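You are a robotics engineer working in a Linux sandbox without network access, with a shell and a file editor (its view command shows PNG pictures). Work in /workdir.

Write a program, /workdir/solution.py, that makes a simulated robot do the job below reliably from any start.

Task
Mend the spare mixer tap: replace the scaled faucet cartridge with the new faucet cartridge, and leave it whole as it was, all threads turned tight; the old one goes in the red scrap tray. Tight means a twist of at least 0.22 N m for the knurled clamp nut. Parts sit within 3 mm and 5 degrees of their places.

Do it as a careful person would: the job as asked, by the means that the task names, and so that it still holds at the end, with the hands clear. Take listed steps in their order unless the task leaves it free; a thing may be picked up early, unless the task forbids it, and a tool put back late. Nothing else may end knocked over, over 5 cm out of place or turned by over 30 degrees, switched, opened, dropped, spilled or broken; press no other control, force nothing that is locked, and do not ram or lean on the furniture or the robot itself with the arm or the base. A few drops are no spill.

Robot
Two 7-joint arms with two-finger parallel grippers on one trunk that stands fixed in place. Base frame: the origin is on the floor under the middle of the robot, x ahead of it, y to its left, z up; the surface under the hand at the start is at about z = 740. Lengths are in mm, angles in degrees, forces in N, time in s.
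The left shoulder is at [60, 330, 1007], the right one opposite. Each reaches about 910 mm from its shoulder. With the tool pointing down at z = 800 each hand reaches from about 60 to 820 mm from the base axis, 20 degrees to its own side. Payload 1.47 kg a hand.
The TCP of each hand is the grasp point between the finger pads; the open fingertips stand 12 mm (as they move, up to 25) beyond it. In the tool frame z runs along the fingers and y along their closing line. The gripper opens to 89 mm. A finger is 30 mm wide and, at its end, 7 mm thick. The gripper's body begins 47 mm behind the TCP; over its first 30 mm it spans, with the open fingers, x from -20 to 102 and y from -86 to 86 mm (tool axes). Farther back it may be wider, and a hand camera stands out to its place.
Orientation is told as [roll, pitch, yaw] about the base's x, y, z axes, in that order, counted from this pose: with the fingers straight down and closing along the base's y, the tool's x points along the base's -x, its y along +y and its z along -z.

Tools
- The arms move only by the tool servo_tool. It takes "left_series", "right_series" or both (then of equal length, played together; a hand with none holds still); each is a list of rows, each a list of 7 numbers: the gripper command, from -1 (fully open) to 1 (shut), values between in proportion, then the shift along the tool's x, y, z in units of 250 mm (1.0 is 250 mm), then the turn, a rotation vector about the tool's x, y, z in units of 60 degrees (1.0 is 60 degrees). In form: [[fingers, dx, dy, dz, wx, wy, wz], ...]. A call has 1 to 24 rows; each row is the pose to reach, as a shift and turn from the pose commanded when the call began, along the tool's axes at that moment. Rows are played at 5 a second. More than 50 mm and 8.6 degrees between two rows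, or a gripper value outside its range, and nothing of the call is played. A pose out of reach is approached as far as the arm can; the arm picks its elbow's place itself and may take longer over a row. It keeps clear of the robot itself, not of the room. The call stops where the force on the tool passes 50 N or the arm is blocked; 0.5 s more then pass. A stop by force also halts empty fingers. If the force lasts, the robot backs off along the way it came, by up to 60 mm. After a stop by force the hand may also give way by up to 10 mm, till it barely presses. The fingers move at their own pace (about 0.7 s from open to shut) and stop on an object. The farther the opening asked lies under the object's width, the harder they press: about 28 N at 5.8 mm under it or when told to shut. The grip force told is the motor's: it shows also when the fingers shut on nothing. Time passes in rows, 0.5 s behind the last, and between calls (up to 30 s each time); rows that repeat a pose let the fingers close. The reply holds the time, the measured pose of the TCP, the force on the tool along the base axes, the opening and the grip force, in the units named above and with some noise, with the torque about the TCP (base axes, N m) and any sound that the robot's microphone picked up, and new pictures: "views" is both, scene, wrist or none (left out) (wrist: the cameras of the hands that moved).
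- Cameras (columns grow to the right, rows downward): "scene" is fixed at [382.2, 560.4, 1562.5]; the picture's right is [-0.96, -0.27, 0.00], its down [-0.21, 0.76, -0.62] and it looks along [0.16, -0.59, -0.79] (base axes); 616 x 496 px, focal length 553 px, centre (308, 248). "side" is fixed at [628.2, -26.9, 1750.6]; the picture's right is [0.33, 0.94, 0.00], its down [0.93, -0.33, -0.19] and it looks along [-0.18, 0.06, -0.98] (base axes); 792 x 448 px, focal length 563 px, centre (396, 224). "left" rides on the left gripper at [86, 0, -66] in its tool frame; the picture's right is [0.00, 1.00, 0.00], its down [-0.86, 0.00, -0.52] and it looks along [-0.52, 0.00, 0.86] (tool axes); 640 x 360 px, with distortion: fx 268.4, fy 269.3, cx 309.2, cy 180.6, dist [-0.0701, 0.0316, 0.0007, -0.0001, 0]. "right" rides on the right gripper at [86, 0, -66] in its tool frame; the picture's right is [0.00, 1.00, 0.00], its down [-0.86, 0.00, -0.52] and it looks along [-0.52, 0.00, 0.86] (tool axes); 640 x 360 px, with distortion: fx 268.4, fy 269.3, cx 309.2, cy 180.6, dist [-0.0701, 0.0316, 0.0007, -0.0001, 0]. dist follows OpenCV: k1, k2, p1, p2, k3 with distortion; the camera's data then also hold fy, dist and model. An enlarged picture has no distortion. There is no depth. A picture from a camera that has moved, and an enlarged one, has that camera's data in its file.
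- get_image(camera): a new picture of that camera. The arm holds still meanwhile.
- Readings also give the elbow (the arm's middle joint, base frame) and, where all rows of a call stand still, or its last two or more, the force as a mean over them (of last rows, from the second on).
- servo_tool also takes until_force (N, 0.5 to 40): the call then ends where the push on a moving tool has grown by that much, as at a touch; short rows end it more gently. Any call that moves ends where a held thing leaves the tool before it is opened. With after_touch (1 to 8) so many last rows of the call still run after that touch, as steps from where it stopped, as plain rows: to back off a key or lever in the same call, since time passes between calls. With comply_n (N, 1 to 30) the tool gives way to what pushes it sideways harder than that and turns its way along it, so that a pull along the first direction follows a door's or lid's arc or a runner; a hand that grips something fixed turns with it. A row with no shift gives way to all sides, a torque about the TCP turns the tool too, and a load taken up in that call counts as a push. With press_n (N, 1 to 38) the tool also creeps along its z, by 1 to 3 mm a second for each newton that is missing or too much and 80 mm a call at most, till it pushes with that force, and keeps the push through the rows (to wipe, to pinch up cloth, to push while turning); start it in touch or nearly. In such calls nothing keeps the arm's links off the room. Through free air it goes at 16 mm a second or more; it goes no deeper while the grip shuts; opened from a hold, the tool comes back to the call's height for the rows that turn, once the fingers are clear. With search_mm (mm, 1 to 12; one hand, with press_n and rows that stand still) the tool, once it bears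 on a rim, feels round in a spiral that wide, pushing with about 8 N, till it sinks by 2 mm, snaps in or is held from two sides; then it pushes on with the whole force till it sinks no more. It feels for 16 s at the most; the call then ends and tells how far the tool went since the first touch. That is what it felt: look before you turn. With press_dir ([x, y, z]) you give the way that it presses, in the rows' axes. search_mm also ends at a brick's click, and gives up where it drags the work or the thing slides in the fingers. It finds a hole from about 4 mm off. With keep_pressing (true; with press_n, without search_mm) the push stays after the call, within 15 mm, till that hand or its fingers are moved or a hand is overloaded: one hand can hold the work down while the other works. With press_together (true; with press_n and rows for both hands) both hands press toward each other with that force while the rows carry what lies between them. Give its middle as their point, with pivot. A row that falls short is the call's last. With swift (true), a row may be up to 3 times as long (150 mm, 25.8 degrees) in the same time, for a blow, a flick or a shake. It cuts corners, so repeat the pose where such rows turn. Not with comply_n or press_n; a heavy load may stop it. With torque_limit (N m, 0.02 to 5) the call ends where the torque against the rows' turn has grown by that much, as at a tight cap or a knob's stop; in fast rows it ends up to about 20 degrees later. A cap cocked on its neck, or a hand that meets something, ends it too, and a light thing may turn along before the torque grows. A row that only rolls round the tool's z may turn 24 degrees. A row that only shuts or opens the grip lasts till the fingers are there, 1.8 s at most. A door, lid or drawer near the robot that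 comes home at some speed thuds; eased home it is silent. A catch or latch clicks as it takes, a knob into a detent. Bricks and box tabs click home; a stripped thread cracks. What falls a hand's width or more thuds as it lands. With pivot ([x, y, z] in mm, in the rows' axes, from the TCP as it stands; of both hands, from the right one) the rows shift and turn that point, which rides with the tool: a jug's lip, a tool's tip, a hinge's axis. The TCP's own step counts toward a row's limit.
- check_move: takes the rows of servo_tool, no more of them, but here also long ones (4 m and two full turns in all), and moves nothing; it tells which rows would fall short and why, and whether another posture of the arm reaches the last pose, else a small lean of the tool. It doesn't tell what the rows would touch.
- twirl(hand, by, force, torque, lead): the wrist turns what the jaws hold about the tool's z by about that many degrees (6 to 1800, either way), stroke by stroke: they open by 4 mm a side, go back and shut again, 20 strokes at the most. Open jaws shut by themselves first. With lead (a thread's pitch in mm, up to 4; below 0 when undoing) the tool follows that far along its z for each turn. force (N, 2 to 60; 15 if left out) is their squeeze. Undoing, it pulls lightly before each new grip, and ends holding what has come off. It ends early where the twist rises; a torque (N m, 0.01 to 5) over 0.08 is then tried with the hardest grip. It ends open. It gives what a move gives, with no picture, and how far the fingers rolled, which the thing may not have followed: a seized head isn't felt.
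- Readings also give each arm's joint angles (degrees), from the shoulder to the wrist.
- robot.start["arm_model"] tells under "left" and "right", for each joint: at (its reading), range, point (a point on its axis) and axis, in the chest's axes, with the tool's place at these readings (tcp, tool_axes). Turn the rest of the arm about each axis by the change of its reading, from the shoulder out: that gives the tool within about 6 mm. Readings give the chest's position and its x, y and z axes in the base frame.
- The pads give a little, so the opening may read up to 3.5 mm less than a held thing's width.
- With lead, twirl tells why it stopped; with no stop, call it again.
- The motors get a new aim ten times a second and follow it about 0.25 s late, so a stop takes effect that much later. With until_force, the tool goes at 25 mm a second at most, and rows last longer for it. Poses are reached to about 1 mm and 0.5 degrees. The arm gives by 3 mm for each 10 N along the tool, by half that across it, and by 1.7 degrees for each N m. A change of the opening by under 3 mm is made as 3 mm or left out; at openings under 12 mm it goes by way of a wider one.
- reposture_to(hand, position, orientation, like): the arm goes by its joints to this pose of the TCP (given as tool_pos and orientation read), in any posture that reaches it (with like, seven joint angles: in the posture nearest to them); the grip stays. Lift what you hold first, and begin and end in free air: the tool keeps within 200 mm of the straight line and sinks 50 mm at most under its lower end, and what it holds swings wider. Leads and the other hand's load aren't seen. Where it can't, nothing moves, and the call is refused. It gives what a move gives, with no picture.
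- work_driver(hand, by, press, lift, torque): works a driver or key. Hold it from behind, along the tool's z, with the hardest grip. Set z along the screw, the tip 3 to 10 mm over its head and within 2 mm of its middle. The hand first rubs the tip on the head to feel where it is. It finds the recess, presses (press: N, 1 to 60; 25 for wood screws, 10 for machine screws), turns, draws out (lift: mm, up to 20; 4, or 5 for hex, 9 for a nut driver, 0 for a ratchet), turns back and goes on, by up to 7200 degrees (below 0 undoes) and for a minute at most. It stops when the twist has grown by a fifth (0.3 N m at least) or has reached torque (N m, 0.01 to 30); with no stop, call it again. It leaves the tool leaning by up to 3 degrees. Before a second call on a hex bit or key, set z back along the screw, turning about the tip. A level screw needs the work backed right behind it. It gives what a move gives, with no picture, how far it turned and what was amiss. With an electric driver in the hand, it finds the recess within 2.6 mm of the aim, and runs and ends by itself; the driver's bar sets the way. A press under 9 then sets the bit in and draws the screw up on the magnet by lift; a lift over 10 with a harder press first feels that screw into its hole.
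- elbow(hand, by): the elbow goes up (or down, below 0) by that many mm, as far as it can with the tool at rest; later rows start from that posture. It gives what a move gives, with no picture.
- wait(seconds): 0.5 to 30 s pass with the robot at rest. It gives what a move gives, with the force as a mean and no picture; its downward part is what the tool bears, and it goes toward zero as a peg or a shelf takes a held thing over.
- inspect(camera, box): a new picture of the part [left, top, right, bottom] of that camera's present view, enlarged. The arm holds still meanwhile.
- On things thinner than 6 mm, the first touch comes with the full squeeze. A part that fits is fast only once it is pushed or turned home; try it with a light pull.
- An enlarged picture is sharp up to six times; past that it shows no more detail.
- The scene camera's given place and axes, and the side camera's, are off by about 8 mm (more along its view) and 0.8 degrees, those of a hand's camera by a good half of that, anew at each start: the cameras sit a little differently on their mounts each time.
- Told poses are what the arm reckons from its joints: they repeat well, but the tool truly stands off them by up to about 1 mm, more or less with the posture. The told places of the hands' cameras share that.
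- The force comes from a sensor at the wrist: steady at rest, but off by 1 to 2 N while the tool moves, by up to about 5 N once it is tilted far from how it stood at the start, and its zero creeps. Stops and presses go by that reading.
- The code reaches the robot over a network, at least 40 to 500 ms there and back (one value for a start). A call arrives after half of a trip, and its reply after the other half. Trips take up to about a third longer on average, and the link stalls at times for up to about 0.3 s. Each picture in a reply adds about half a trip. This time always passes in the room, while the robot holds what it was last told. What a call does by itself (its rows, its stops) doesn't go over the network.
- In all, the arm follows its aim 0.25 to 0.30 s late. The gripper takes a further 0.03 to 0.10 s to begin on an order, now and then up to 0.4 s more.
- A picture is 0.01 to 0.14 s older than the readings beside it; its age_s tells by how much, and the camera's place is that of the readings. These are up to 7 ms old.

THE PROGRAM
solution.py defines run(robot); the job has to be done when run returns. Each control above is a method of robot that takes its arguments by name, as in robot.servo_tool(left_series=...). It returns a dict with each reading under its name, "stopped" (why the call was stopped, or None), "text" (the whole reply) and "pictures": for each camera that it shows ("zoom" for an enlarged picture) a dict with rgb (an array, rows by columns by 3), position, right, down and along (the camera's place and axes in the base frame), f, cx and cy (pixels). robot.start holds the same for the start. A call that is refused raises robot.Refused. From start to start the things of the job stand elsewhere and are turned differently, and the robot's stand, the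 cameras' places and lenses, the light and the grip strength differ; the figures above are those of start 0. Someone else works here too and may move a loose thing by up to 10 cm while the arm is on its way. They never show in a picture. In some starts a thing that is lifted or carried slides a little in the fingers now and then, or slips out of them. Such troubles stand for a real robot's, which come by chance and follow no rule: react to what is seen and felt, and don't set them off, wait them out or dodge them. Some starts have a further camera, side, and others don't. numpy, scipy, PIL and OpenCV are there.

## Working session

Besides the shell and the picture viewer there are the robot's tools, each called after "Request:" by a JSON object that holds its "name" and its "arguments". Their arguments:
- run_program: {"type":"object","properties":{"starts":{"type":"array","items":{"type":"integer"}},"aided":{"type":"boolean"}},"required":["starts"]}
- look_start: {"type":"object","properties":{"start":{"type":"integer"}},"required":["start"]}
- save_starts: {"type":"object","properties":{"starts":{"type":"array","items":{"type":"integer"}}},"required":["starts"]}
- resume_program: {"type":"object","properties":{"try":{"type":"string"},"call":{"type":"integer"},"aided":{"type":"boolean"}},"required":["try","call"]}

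Start 0 reads:
time: 0.0
left_tool_pos: [366.5, 138.7, 1148.5]
left_orientation: [0.0, 0.0, 0.1]
left_force: [0.0, 0.0, 0.0]
left_moment: [0.0, 0.0, 0.0]
left_finger_gap: 88.9
left_gripper_force: 0.0
left_joint angles: [46.6, -20.9, -11.1, 107.4, -3.9, 93.1, -143.9]
left_elbow: [28.0, 378.0, 1299.1]
right_tool_pos: [365.3, -139.8, 1150.3]
right_orientation: [0.1, 0.0, -0.1]
right_force: [0.0, 0.0, 0.0]
right_moment: [0.0, 0.0, 0.0]
right_finger_gap: 88.9
right_gripper_force: 0.0
right_joint angles: [61.4, -22.7, -21.9, 107.1, -8.3, 94.0, -139.4]
right_elbow: [45.1, -398.9, 1296.0]
chest position: [-0.1, -0.2, 1006.8]
chest axes: [[1.0, 0.0004, 0.0], [-0.0004, 1.0, 0.0], [0.0, 0.0, 1.0]]
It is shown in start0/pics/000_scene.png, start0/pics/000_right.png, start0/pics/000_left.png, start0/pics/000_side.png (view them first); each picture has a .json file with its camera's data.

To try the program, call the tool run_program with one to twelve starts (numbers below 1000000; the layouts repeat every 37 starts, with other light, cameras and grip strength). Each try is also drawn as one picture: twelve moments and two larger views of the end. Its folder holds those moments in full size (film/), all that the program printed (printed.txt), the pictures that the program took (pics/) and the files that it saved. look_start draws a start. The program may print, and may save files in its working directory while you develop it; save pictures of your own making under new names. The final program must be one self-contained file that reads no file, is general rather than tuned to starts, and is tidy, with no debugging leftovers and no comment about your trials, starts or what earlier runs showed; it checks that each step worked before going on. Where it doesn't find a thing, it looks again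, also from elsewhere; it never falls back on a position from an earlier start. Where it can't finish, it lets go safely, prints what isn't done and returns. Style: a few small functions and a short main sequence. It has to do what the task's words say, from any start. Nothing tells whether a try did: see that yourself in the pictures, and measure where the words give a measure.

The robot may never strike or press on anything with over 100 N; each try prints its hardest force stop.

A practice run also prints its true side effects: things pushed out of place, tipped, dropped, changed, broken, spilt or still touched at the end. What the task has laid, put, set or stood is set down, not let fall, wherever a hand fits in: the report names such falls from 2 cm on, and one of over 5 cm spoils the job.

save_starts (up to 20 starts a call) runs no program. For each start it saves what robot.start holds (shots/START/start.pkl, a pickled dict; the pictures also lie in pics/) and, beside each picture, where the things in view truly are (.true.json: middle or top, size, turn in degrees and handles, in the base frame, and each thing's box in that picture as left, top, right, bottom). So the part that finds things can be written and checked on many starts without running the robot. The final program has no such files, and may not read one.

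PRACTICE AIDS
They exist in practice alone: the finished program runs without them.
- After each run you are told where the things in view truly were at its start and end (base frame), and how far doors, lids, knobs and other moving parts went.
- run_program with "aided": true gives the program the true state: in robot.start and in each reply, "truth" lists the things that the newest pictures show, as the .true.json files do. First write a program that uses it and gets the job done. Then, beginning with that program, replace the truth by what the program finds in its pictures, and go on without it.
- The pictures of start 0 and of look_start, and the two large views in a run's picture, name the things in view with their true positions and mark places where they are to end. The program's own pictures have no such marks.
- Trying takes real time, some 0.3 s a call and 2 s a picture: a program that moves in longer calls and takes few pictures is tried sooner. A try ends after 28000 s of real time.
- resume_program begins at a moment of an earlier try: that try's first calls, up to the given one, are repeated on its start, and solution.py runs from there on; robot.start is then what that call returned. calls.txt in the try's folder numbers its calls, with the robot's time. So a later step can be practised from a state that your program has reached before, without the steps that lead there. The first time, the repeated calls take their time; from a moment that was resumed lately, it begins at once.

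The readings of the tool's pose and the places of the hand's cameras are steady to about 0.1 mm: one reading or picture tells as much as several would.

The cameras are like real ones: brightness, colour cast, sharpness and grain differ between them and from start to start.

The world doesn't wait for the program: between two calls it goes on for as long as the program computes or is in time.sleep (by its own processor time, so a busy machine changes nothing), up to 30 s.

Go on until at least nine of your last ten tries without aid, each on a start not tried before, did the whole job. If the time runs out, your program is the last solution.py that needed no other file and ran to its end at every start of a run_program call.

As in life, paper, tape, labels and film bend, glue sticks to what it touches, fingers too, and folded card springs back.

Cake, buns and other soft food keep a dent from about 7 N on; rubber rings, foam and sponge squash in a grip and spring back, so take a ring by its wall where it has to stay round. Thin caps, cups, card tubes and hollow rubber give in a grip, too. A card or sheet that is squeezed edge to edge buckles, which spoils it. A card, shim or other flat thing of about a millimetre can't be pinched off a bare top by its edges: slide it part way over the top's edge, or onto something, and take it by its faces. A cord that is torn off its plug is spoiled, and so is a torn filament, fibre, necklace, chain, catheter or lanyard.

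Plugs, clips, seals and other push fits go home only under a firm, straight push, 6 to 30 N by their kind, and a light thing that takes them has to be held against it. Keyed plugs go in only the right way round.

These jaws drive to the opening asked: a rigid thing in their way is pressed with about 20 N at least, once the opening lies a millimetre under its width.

```bash
cd /workdir; ls -laR . | head -50; for f in start0/pics/*.json; do echo $f; cat $f; echo; done; nproc; python3 -V; pip list 2>/dev/null
```

```text
.:
total 16
drwxr-xr-x  4 agent agent 4096 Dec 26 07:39 .
drwxr-xr-x 22 root  root  4096 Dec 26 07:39 ..
drwxr-xr-x  2 agent agent 4096 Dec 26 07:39 pics
drwxr-xr-x  3 agent agent 4096 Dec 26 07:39 start0

./pics:
total 8
drwxr-xr-x 2 agent agent 4096 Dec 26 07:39 .
drwxr-xr-x 4 agent agent 4096 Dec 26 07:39 ..

./start0:
total 12
drwxr-xr-x 3 agent agent 4096 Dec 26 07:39 .
drwxr-xr-x 4 agent agent 4096 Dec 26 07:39 ..
drwxr-xr-x 2 agent agent 4096 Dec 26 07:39 pics

./start0/pics:
total 1652
drwxr-xr-x 2 agent agent   4096 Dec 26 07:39 .
drwxr-xr-x 3 agent agent   4096 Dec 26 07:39 ..
-rw-r--r-- 1 agent agent    269 Jan  1  1970 000_left.json
-rw-r--r-- 1 agent agent 295953 Jan  1  1970 000_left.png
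-rw-r--r-- 1 agent agent    272 Jan  1  1970 000_right.json
-rw-r--r-- 1 agent agent 332563 Jan  1  1970 000_right.png
-rw-r--r-- 1 agent agent    197 Jan  1  1970 000_scene.json
-rw-r--r-- 1 agent agent 537161 Jan  1  1970 000_scene.png
-rw-r--r-- 1 agent agent    194 Jan  1  1970 000_side.json
-rw-r--r-- 1 agent agent 488889 Jan  1  1970 000_side.png
start0/pics/000_left.json
{"position": [278.9, 138.7, 1215.4], "right": [-0.002, 1.0, -0.0011], "down": [0.8561, 0.0023, 0.5167], "along": [0.5167, 0.0, -0.8561], "f": 268.4, "cx": 309.2, "cy": 180.6, "fy": 269.3, "dist": [-0.0701, 0.0316, 0.0007, -0.0001, 0], "model": "radial", "age_s": 0.032}
start0/pics/000_right.json
{"position": [277.9, -140.5, 1216.0], "right": [0.001, 1.0, 0.0011], "down": [0.8564, -0.0014, 0.5163], "along": [0.5163, 0.0004, -0.8564], "f": 268.4, "cx": 309.2, "cy": 180.6, "fy": 269.3, "dist": [-0.0701, 0.0316, 0.0007, -0.0001, 0], "model": "radial", "age_s": 0.043}
start0/pics/000_scene.json
{"position": [382.2, 560.4, 1562.5], "right": [-0.9641, -0.2655, 0.0], "down": [-0.2092, 0.7595, -0.6159], "along": [0.1636, -0.5938, -0.7878], "f": 553.4, "cx": 308.0, "cy": 248.0, "age_s": 0.064}
start0/pics/000_side.json
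{"position": [628.2, -26.9, 1750.6], "right": [0.3313, 0.9435, 0.0], "down": [0.927, -0.3255, -0.1863], "along": [-0.1758, 0.0617, -0.9825], "f": 563.2, "cx": 396.0, "cy": 224.0, "age_s": 0.095}
2
Python 3.13.15
```

View /workdir/start0/pics/000_scene.png

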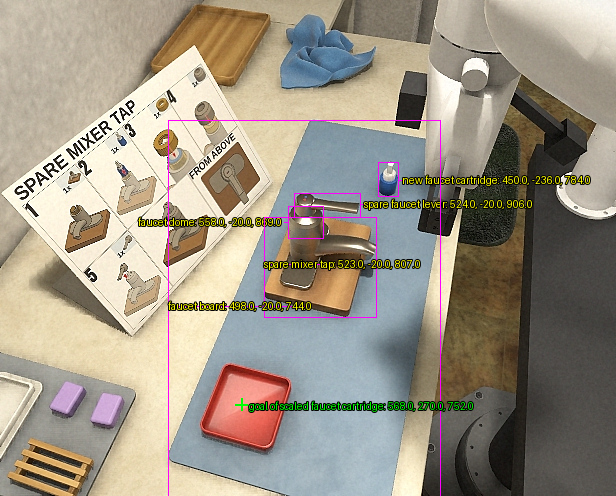

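View /workdir/start0/pics/000_side.png

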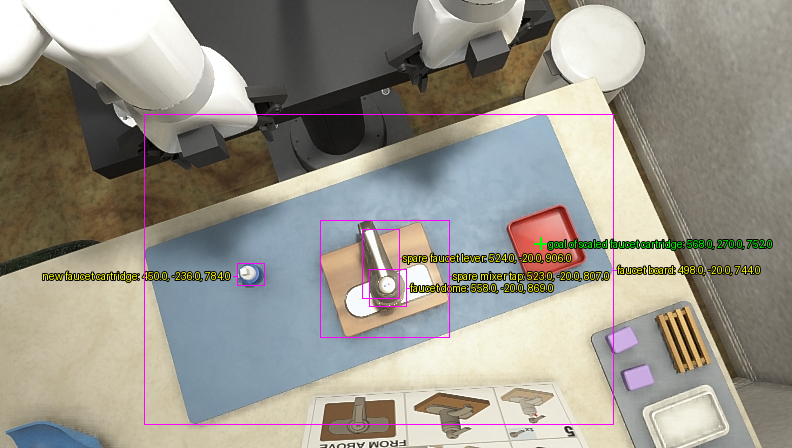

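View /workdir/start0/pics/000_left.png

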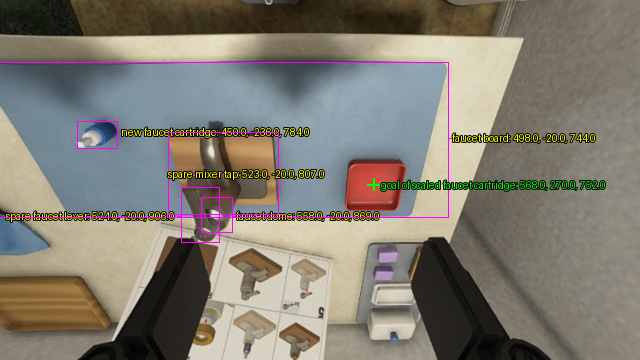

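View /workdir/start0/pics/000_right.png

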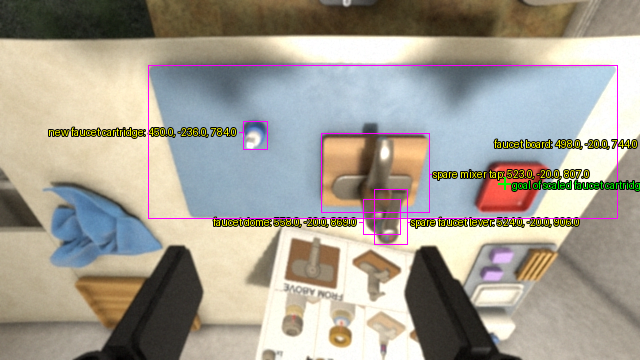

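Request:
{"name": "save_starts", "arguments": {"starts": [0,1,2,3,4,5,6,7,8,9,10,11,12,13,14,15,16,17,18,19]}}

```text
shots/0: start.pkl, pics/000_scene.true.json, pics/000_right.true.json, pics/000_left.true.json, pics/000_side.true.json
shots/1: start.pkl, pics/000_scene.true.json, pics/000_right.true.json, pics/000_left.true.json, pics/000_side.true.json
shots/2: start.pkl, pics/000_scene.true.json, pics/000_right.true.json, pics/000_left.true.json, pics/000_side.true.json
shots/3: start.pkl, pics/000_scene.true.json, pics/000_right.true.json, pics/000_left.true.json, pics/000_side.true.json
shots/4: start.pkl, pics/000_scene.true.json, pics/000_right.true.json, pics/000_left.true.json, pics/000_side.true.json
shots/5: start.pkl, pics/000_scene.true.json, pics/000_right.true.json, pics/000_left.true.json, pics/000_side.true.json
shots/6: start.pkl, pics/000_scene.true.json, pics/000_right.true.json, pics/000_left.true.json, pics/000_side.true.json
shots/7: start.pkl, pics/000_scene.true.json, pics/000_right.true.json, pics/000_left.true.json, pics/000_side.true.json
shots/8: start.pkl, pics/000_scene.true.json, pics/000_right.true.json, pics/000_left.true.json, pics/000_side.true.json
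shots/9: start.pkl, pics/000_scene.true.json, pics/000_right.true.json, pics/000_left.true.json, pics/000_side.true.json
shots/10: start.pkl, pics/000_scene.true.json, pics/000_right.true.json, pics/000_left.true.json, pics/000_side.true.json
shots/11: start.pkl, pics/000_scene.true.json, pics/000_right.true.json, pics/000_left.true.json, pics/000_side.true.json
shots/12: start.pkl, pics/000_scene.true.json, pics/000_right.true.json, pics/000_left.true.json, pics/000_side.true.json
shots/13: start.pkl, pics/000_scene.true.json, pics/000_right.true.json, pics/000_left.true.json, pics/000_side.true.json
shots/14: start.pkl, pics/000_scene.true.json, pics/000_right.true.json, pics/000_left.true.json, pics/000_side.true.json
shots/15: start.pkl, pics/000_scene.true.json, pics/000_right.true.json, pics/000_left.true.json, pics/000_side.true.json
shots/16: start.pkl, pics/000_scene.true.json, pics/000_right.true.json, pics/000_left.true.json, pics/000_side.true.json
shots/17: start.pkl, pics/000_scene.true.json, pics/000_right.true.json, pics/000_left.true.json, pics/000_side.true.json
shots/18: start.pkl, pics/000_scene.true.json, pics/000_right.true.json, pics/000_left.true.json, pics/000_side.true.json
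shots/19: start.pkl, pics/000_scene.true.json, pics/000_right.true.json, pics/000_left.true.json, pics/000_side.true.json
```

```bash
cd /workdir; cat > solution.py <<'EOF'
import numpy as np
from PIL import Image
def run(robot):
    s = robot.start
    for k, v in s.items():
        if k != 'pictures':
            print(k, ':', v)
    def z(cam, box, name):
        r = robot.inspect(camera=cam, box=box)
        p = r['pictures']['zoom']
        Image.fromarray(p['rgb']).save(name + '.png')
        print(name, {k: v for k, v in p.items() if k != 'rgb'}, p['rgb'].shape)
        print(r['text'])
    z('scene', [0, 40, 280, 340], 'sheet')
    z('scene', [10, 170, 130, 280], 'sheet1')
    z('scene', [80, 110, 200, 230], 'sheet2')
    z('scene', [140, 50, 260, 170], 'sheet3')
    z('scene', [70, 220, 190, 340], 'sheet5')
    z('scene', [160, 120, 280, 240], 'sheet6')
    z('scene', [260, 180, 390, 320], 'tap')
    z('scene', [350, 140, 430, 220], 'cart')
    z('side', [320, 210, 450, 340], 'tap_side')
    z('side', [210, 240, 290, 310], 'cart_side')
EOF
```

```text
(no output)
```

Request:
{"name": "run_program", "arguments": {"starts": [0], "aided": true}}

```text
start 0: the program ran to its end; ended at 3 s after 10 calls; force stops 0; side effects: none; picture: runs/002_start0/film.png
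truly, at the start (base frame, mm): new faucet cartridge middle [450.0, -236.0, 784.0], turned 171.0 degrees; faucet dome middle [558.0, -20.0, 869.0], turned -90.0 degrees; spare faucet lever middle [524.0, -20.0, 906.0], turned -90.0 degrees; scrap top [568.0, 270.0, 752.0], turned -90.0 degrees; spare mixer tap middle [523.0, -20.0, 807.0], turned -90.0 degrees; faucet board middle [498.0, -20.0, 744.0], turned -90.0 degrees
truly, at the end (base frame, mm): new faucet cartridge middle [450.0, -236.0, 784.0], turned 171.0 degrees; faucet dome middle [558.0, -20.0, 869.0], turned -90.0 degrees; spare faucet lever middle [524.0, -20.0, 906.0], turned -90.0 degrees; scrap top [568.0, 270.0, 752.0], turned -90.0 degrees; spare mixer tap middle [523.0, -20.0, 807.0], turned -90.0 degrees; faucet board middle [498.0, -20.0, 744.0], turned -90.0 degrees
y': 351.7, 'age_s': 0.05} (496, 616, 3)
4.51 times; it has an f, cx and cy of its own
sheet2 {'position': array([ 382.2,  560.4, 1562.5]), 'right': array([-0.9641, -0.2655,  0.    ]), 'down': array([-0.2092,  0.7595, -0.6159]), 'along': array([ 0.1636, -0.5938, -0.7878]), 'f': 2287.3, 'cx': 1002.4, 'cy': 570.4, 'age_s': 0.068} (496, 616, 3)
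4.13 times; it has an f, cx and cy of its own
sheet3 {'position': array([ 382.2,  560.4, 1562.5]), 'right': array([-0.9641, -0.2655,  0.    ]), 'down': array([-0.2092,  0.7595, -0.6159]), 'along': array([ 0.1636, -0.5938, -0.7878]), 'f': 2287.3, 'cx': 754.4, 'cy': 818.4, 'age_s': 0.076} (496, 616, 3)
4.13 times; it has an f, cx and cy of its own
sheet5 {'position': array([ 382.2,  560.4, 1562.5]), 'right': array([-0.9641, -0.2655,  0.    ]), 'down': array([-0.2092,  0.7595, -0.6159]), 'along': array([ 0.1636, -0.5938, -0.7878]), 'f': 2287.3, 'cx': 1043.7, 'cy': 115.7, 'age_s': 0.094} (496, 616, 3)
4.13 times; it has an f, cx and cy of its own
sheet6 {'position': array([ 382.2,  560.4, 1562.5]), 'right': array([-0.9641, -0.2655,  0.    ]), 'down': array([-0.2092,  0.7595, -0.6159]), 'along': array([ 0.1636, -0.5938, -0.7878]), 'f': 2287.3, 'cx': 671.7, 'cy': 529.1, 'age_s': 0.102} (496, 616, 3)
4.13 times; it has an f, cx and cy of its own
tap {'position': array([ 382.2,  560.4, 1562.5]), 'right': array([-0.9641, -0.2655,  0.    ]), 'down': array([-0.2092,  0.7595, -0.6159]), 'along': array([ 0.1636, -0.5938, -0.7878]), 'f': 1960.5, 'cx': 247.8, 'cy': 240.9, 'age_s': 0.054} (496, 616, 3)
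3.54 times; it has an f, cx and cy of its own
cart {'position': array([ 382.2,  560.4, 1562.5]), 'right': array([-0.9641, -0.2655,  0.    ]), 'down': array([-0.2092,  0.7595, -0.6159]), 'along': array([ 0.1636, -0.5938, -0.7878]), 'f': 3431.0, 'cx': -200.4, 'cy': 669.6, 'age_s': 0.102} (496, 616, 3)
6.20 times; it has an f, cx and cy of its own
tap_side {'position': array([ 628.2,  -26.9, 1750.6]), 'right': array([0.3313, 0.9435, 0.    ]), 'down': array([ 0.927 , -0.3255, -0.1863]), 'along': array([-0.1758,  0.0617, -0.9825]), 'f': 1940.8, 'cx': 433.9, 'cy': 48.2, 'age_s': 0.094} (448, 792, 3)
3.45 times; it has an f, cx and cy of its own
cart_side {'position': array([ 628.2,  -26.9, 1750.6]), 'right': array([0.3313, 0.9435, 0.    ]), 'down': array([ 0.927 , -0.3255, -0.1863]), 'along': array([-0.1758,  0.0617, -0.9825]), 'f': 3604.4, 'cx': 1330.4, 'cy': -102.4, 'age_s': 0.096} (448, 792, 3)
6.40 times; it has an f, cx and cy of its own
```

```bash
cd /workdir; ls -R runs | head -60; head -c 7000 runs/002_start0/printed.txt; cat shots/0/pics/000_scene.true.json
```

```text
runs:
002_start0

runs/002_start0:
calls.txt
cart.png
cart_side.png
film
film.png
pics
printed.txt
sheet.png
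sheet1.png
sheet2.png
sheet3.png
sheet5.png
sheet6.png
solution.py
tap.png
tap_side.png

runs/002_start0/film:
00_0s.png
01_0s.png
02_0s.png
03_0s.png
04_0s.png
05_0s.png
06_3s.png
07_3s.png
08_3s.png
09_3s.png
10_3s.png
11_3s.png

runs/002_start0/pics:
000_left.json
000_left.png
000_right.json
000_right.png
000_scene.json
000_scene.png
000_side.json
000_side.png
001_zoom.json
001_zoom.png
002_zoom.json
002_zoom.png
003_zoom.json
003_zoom.png
004_zoom.json
004_zoom.png
005_zoom.json
005_zoom.png
006_zoom.json
006_zoom.png
007_zoom.json
007_zoom.png
008_zoom.json
008_zoom.png
stopped : None
text : time: 0.0
left_tool_pos: [366.5, 138.7, 1148.5]
left_orientation: [0.0, 0.0, 0.1]
left_force: [0.0, 0.0, 0.0]
left_moment: [0.0, 0.0, 0.0]
left_finger_gap: 88.9
left_gripper_force: 0.0
left_joint angles: [46.6, -20.9, -11.1, 107.4, -3.9, 93.1, -143.9]
left_elbow: [28.0, 378.0, 1299.1]
right_tool_pos: [365.3, -139.8, 1150.3]
right_orientation: [0.1, 0.0, -0.1]
right_force: [0.0, 0.0, 0.0]
right_moment: [0.0, 0.0, 0.0]
right_finger_gap: 88.9
right_gripper_force: 0.0
right_joint angles: [61.4, -22.7, -21.9, 107.1, -8.3, 94.0, -139.4]
right_elbow: [45.1, -398.9, 1296.0]
chest position: [-0.1, -0.2, 1006.8]
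chest axes: [[1.0, 0.0004, 0.0], [-0.0004, 1.0, 0.0], [0.0, 0.0, 1.0]]
time : 0.0
left_tool_pos : [366.5, 138.7, 1148.5]
left_orientation : [0.0, 0.0, 0.1]
left_force : [0.0, 0.0, 0.0]
left_moment : [0.0, 0.0, 0.0]
left_finger_gap : 88.9
left_gripper_force : 0.0
left_joint angles : [46.6, -20.9, -11.1, 107.4, -3.9, 93.1, -143.9]
left_elbow : [28.0, 378.0, 1299.1]
right_tool_pos : [365.3, -139.8, 1150.3]
right_orientation : [0.1, 0.0, -0.1]
right_force : [0.0, 0.0, 0.0]
right_moment : [0.0, 0.0, 0.0]
right_finger_gap : 88.9
right_gripper_force : 0.0
right_joint angles : [61.4, -22.7, -21.9, 107.1, -8.3, 94.0, -139.4]
right_elbow : [45.1, -398.9, 1296.0]
chest position : [-0.1, -0.2, 1006.8]
chest axes : [[1.0, 0.0004, 0.0], [-0.0004, 1.0, 0.0], [0.0, 0.0, 1.0]]
truth : [{'name': 'new faucet cartridge', 'centre': [450.0, -236.0, 784.0], 'size': [35.0, 38.0, 72.0], 'yaw': 171.0, 'tilt': 0, 'foot_top_z': [748.0, 820.0]}, {'name': 'faucet dome', 'centre': [558.0, -20.0, 869.0], 'size': [54.0, 54.0, 33.0], 'yaw': -90.0, 'tilt': 0, 'foot_top_z': [852.0, 885.0]}, {'name': 'spare faucet lever', 'centre': [524.0, -20.0, 906.0], 'size': [35.0, 103.0, 31.0], 'yaw': -90.0, 'tilt': 0, 'foot_top_z': [890.0, 921.0]}, {'name': 'scrap', 'top': [568.0, 270.0, 752.0], 'size': [104.0, 104.0], 'yaw': -90.0}, {'name': 'spare mixer tap', 'centre': [523.0, -20.0, 807.0], 'size': [190.0, 170.0, 118.0], 'yaw': -90.0, 'tilt': 0, 'foot_top_z': [748.0, 866.0]}, {'name': 'faucet board', 'centre': [498.0, -20.0, 744.0], 'size': [780.0, 320.0, 8.0], 'yaw': -90.0, 'tilt': 0, 'foot_top_z': [740.0, 748.0]}]
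arm_model : {'left': {'at': [46.64, -20.9, -11.1, 107.35, -3.93, 93.12, -143.86], 'range': [[-175.0, 175.0], [-116.0, 118.0], [-175.0, 175.0], [-3.0, 181.0], [-175.0, 175.0], [-95.0, 178.0], [-175.0, 175.0]], 'point': [[60.0, 330.0, 0.0], [60.0, 330.0, 0.0], [-11.8, 406.0, 273.7], [28.6, 377.9, 292.1], [304.8, 183.6, 388.3], [304.8, 183.6, 388.3], [366.3, 138.8, 291.4]], 'axis': [[0.0, 0.0, -1.0], [0.7271, 0.6865, 0.0], [0.2449, -0.2594, -0.9342], [0.5901, 0.8044, -0.0687], [-0.8073, 0.5875, -0.0555], [0.5884, 0.8086, -0.0002], [-0.0007, 0.0008, 1.0]], 'slides': [False, False, False, False, False, False, False], 'tcp': [366.4, 138.6, 141.6], 'tool_axes': [[-1.0, -0.0016, -0.0007], [-0.0016, 1.0, -0.0008], [0.0007, -0.0008, -1.0]]}, 'right': {'at': [61.44, -22.73, -21.92, 107.09, -8.27, 94.05, -139.44], 'range': [[-175.0, 175.0], [-116.0, 118.0], [-175.0, 175.0], [-3.0, 181.0], [-175.0, 175.0], [-95.0, 178.0], [-175.0, 175.0]], 'point': [[60.0, -330.0, 0.0], [60.0, -330.0, 0.0], [5.9, -429.4, 270.2], [44.6, -399.4, 289.1], [307.5, -189.7, 390.1], [307.5, -189.7, 390.1], [365.3, -140.2, 293.1]], 'axis': [[0.0, 0.0, 1.0], [-0.8783, 0.4781, 0.0], [-0.1847, -0.3394, 0.9223], [-0.6503, 0.7459, 0.1442], [0.7587, 0.6476, 0.0716], [-0.6493, 0.7606, 0.0007], [0.0003, 0.0012, -1.0]], 'slides': [False, False, False, False, False, False, False], 'tcp': [365.4, -140.0, 143.3], 'tool_axes': [[-1.0, 0.0013, -0.0003], [0.0013, 1.0, 0.0012], [0.0003, 0.0012, -1.0]]}}
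sheet {'position': array([ 382.2,  560.4, 1562.5]), 'right': array([-0.9641, -0.2655,  0.    ]), 'down': array([-0.2092,  0.7595, -0.6159]), 'along': array([ 0.1636, -0.5938, -0.7878]), 'f': 914.9, 'cx': 509.2, 'cy': 343.9, 'age_s': 0.052} (496, 616, 3)
1.65 times; it has an f, cx and cy of its own
sheet1 {'position': array([ 382.2,  560.4, 1562.5]), 'right': array([-0.9641, -0.2655,  0.    ]), 'down': array([-0.2092,  0.7595, -0.6159]), 'along': array([ 0.1636, -0.5938, -0.7878]), 'f': 2495.2, 'cx': 1381.2, 'cy': 351.7, 'age_s': 0.05} (496, 616, 3)
4.51 times; it has an f, cx and cy of its own
sheet2 {'position': array([ 382.2,  560.4, 1562.5]), 'right': array([-0.9641, -0.2655,  0.    ]), 'down': array([-0.2092,  0.7595, -0.6159]), 'along': array([ 0.1636, -0.5938, -0.7878]), 'f': 2287.3, 'cx': 1002.4, 'cy': 570.4, 'age_s': 0.068} (496, 616, 3)
4.13 times; it has an f, cx and cy of its own
sheet3 {'position': array([ 382.2,  560.4, 1562.5]), 'right': array([-0.9641, -0.2655,  0.    ]), 'down': array([-0.2092,  0.7595, -0.6159]), 'along': array([ 0.1636, -0.5938, -0.7878]), 'f': 2287.3, 'cx': 754.4, 'cy': 818.4, 'age_s': 0.076} (496, 616, 3)
4.13 times; it has an f, cx and cy of its own
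sheet5 {'position': array([ 382.2,  560.4, 1562.5]), 'right': array([-0.9641, -0.2655,  0.    ]), 'down': array([-0.2092,  0.7595, -0.6159]), 'along': array([ 0.1636, -0.5938, -0.7878]), 'f': 2287.3, 'cx': 1043.7, 'cy': 115.7, 'age_s': 0.094} (496, 616, 3)
4.13 times; it has an f, cx and cy of its own
sheet6 {'position': array([ 382.2,  560.4, 1562.5]), 'right': array([-0.9641, -0.2655,  0.    ]), 'down': array([-0.2092,  0.7595, -0.6159]), 'along': array([ 0.1636, -0.5938, -0.7878]), 'f': 2287.3, 'cx': 671.7, 'cy': 529.1, 'age_s': 0.102} (496, 616, 3)
4.13 times; it has an f, cx and cy of its own
tap {'position': array([ 382.2,  560.4, 1562.5]), 'right': array([-0.9641, -0.2655,  0.    ]), 'down': array([-0.2092,  0.7595, -0.6159]), 'along': array([ 0.1636, -0.5938, -0.7878]), 'f': 1960.5, 'cx': 247.8, 'cy': 240.9, 'age_s': 0.054} (496, 616, 3)
3.54 times; it has an f, cx and cy of its own
cart {'position': array([ 382.2,  560.4, 1562.5]), 'right': array([-0.9641, -0.2655,  0.    ]), 'down': array([-0.2092,  0.7595, -0.6159]), 'along': array([ 0.1636, -0.5938, -0.7878]), 'f': 3431.0, 'cx': -200.4, 'cy': 669.6, 'age_s': 0.102} (496, 616, 3)
6.20 times; it has an f, cx and cy of its own
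tap_side {'position': array([ 628.2,  -26.9, 1750.6]), 'right': array([0.3313, 0.9435, 0.    ]), 'down': array([ 0.927 , -0.3255, -0.1863]), 'along': array([-0.1758,  0.0617, -0.9825]), 'f': 1940.8, 'cx': 433.9, 'cy': 48.2, 'age_s': 0.094} (448, 792, 3)
3.45 times; it has an f, cx and cy of its own
cart_side {'position': array([ 628.2,  -26.9, 1750.6]), 'right': array([0.3313, 0.9435, 0.    ]), 'down': array([ 0.927 , -0.3255, -0.1863]), 'along': array([-0.1758,  0.0617, -0.9825]), 'f': 3604.4, 'cx': 1330.4, 'cy': -102.4, 'age_s': 0.096} (448, 792, 3)
6.40 times; it has an f, cx and cy of its own
{"time_s": 0.0, "things": [{"name": "new faucet cartridge", "centre": [450.0, -236.0, 784.0], "size": [35.0, 38.0, 72.0], "yaw": 171.0, "tilt": 0, "foot_top_z": [748.0, 820.0], "box": [378, 162, 398, 196]}, {"name": "faucet dome", "centre": [558.0, -20.0, 869.0], "size": [54.0, 54.0, 33.0], "yaw": -90.0, "tilt": 0, "foot_top_z": [852.0, 885.0], "box": [288, 206, 323, 238]}, {"name": "spare faucet lever", "centre": [524.0, -20.0, 906.0], "size": [35.0, 103.0, 31.0], "yaw": -90.0, "tilt": 0, "foot_top_z": [890.0, 921.0], "box": [294, 193, 360, 217]}, {"name": "scrap", "top": [568.0, 270.0, 752.0], "size": [104.0, 104.0], "yaw": -90.0}, {"name": "spare mixer tap", "centre": [523.0, -20.0, 807.0], "size": [190.0, 170.0, 118.0], "yaw": -90.0, "tilt": 0, "foot_top_z": [748.0, 866.0], "box": [264, 217, 376, 317]}, {"name": "faucet board", "centre": [498.0, -20.0, 744.0], "size": [780.0, 320.0, 8.0], "yaw": -90.0, "tilt": 0, "foot_top_z": [740.0, 748.0], "box": [168, 120, 440, 496]}]}
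```

```bash
cd /workdir; mkdir -p tmp; cat > montage.py <<'EOF'
import sys
from PIL import Image, ImageDraw
def montage(files, out, cols=3, w=None, label=True):
    ims=[Image.open(f).convert('RGB') for f in files]
    if w: ims=[i.resize((w,int(i.height*w/i.width)),Image.LANCZOS) for i in ims]
    W=max(i.width for i in ims); H=max(i.height for i in ims)
    rows=(len(ims)+cols-1)//cols
    M=Image.new('RGB',(W*cols,H*rows))
    d=ImageDraw.Draw(M)
    for k,i in enumerate(ims):
        M.paste(i,((k%cols)*W,(k//cols)*H))
        if label: d.text(((k%cols)*W+3,(k//cols)*H+3),files[k][-40:],fill=(255,255,0))
    M.save(out)
if __name__=='__main__':
    out=sys.argv[1]; cols=int(sys.argv[2]); w=int(sys.argv[3])
    montage(sys.argv[4:],out,cols,w or None)
EOF
R=runs/002_start0; python3 montage.py tmp/m.png 3 0 $R/sheet*.png;  python3 montage.py tmp/m2.png 2 0 $R/tap*.png $R/cart*.png
```

```text
(no output)
```

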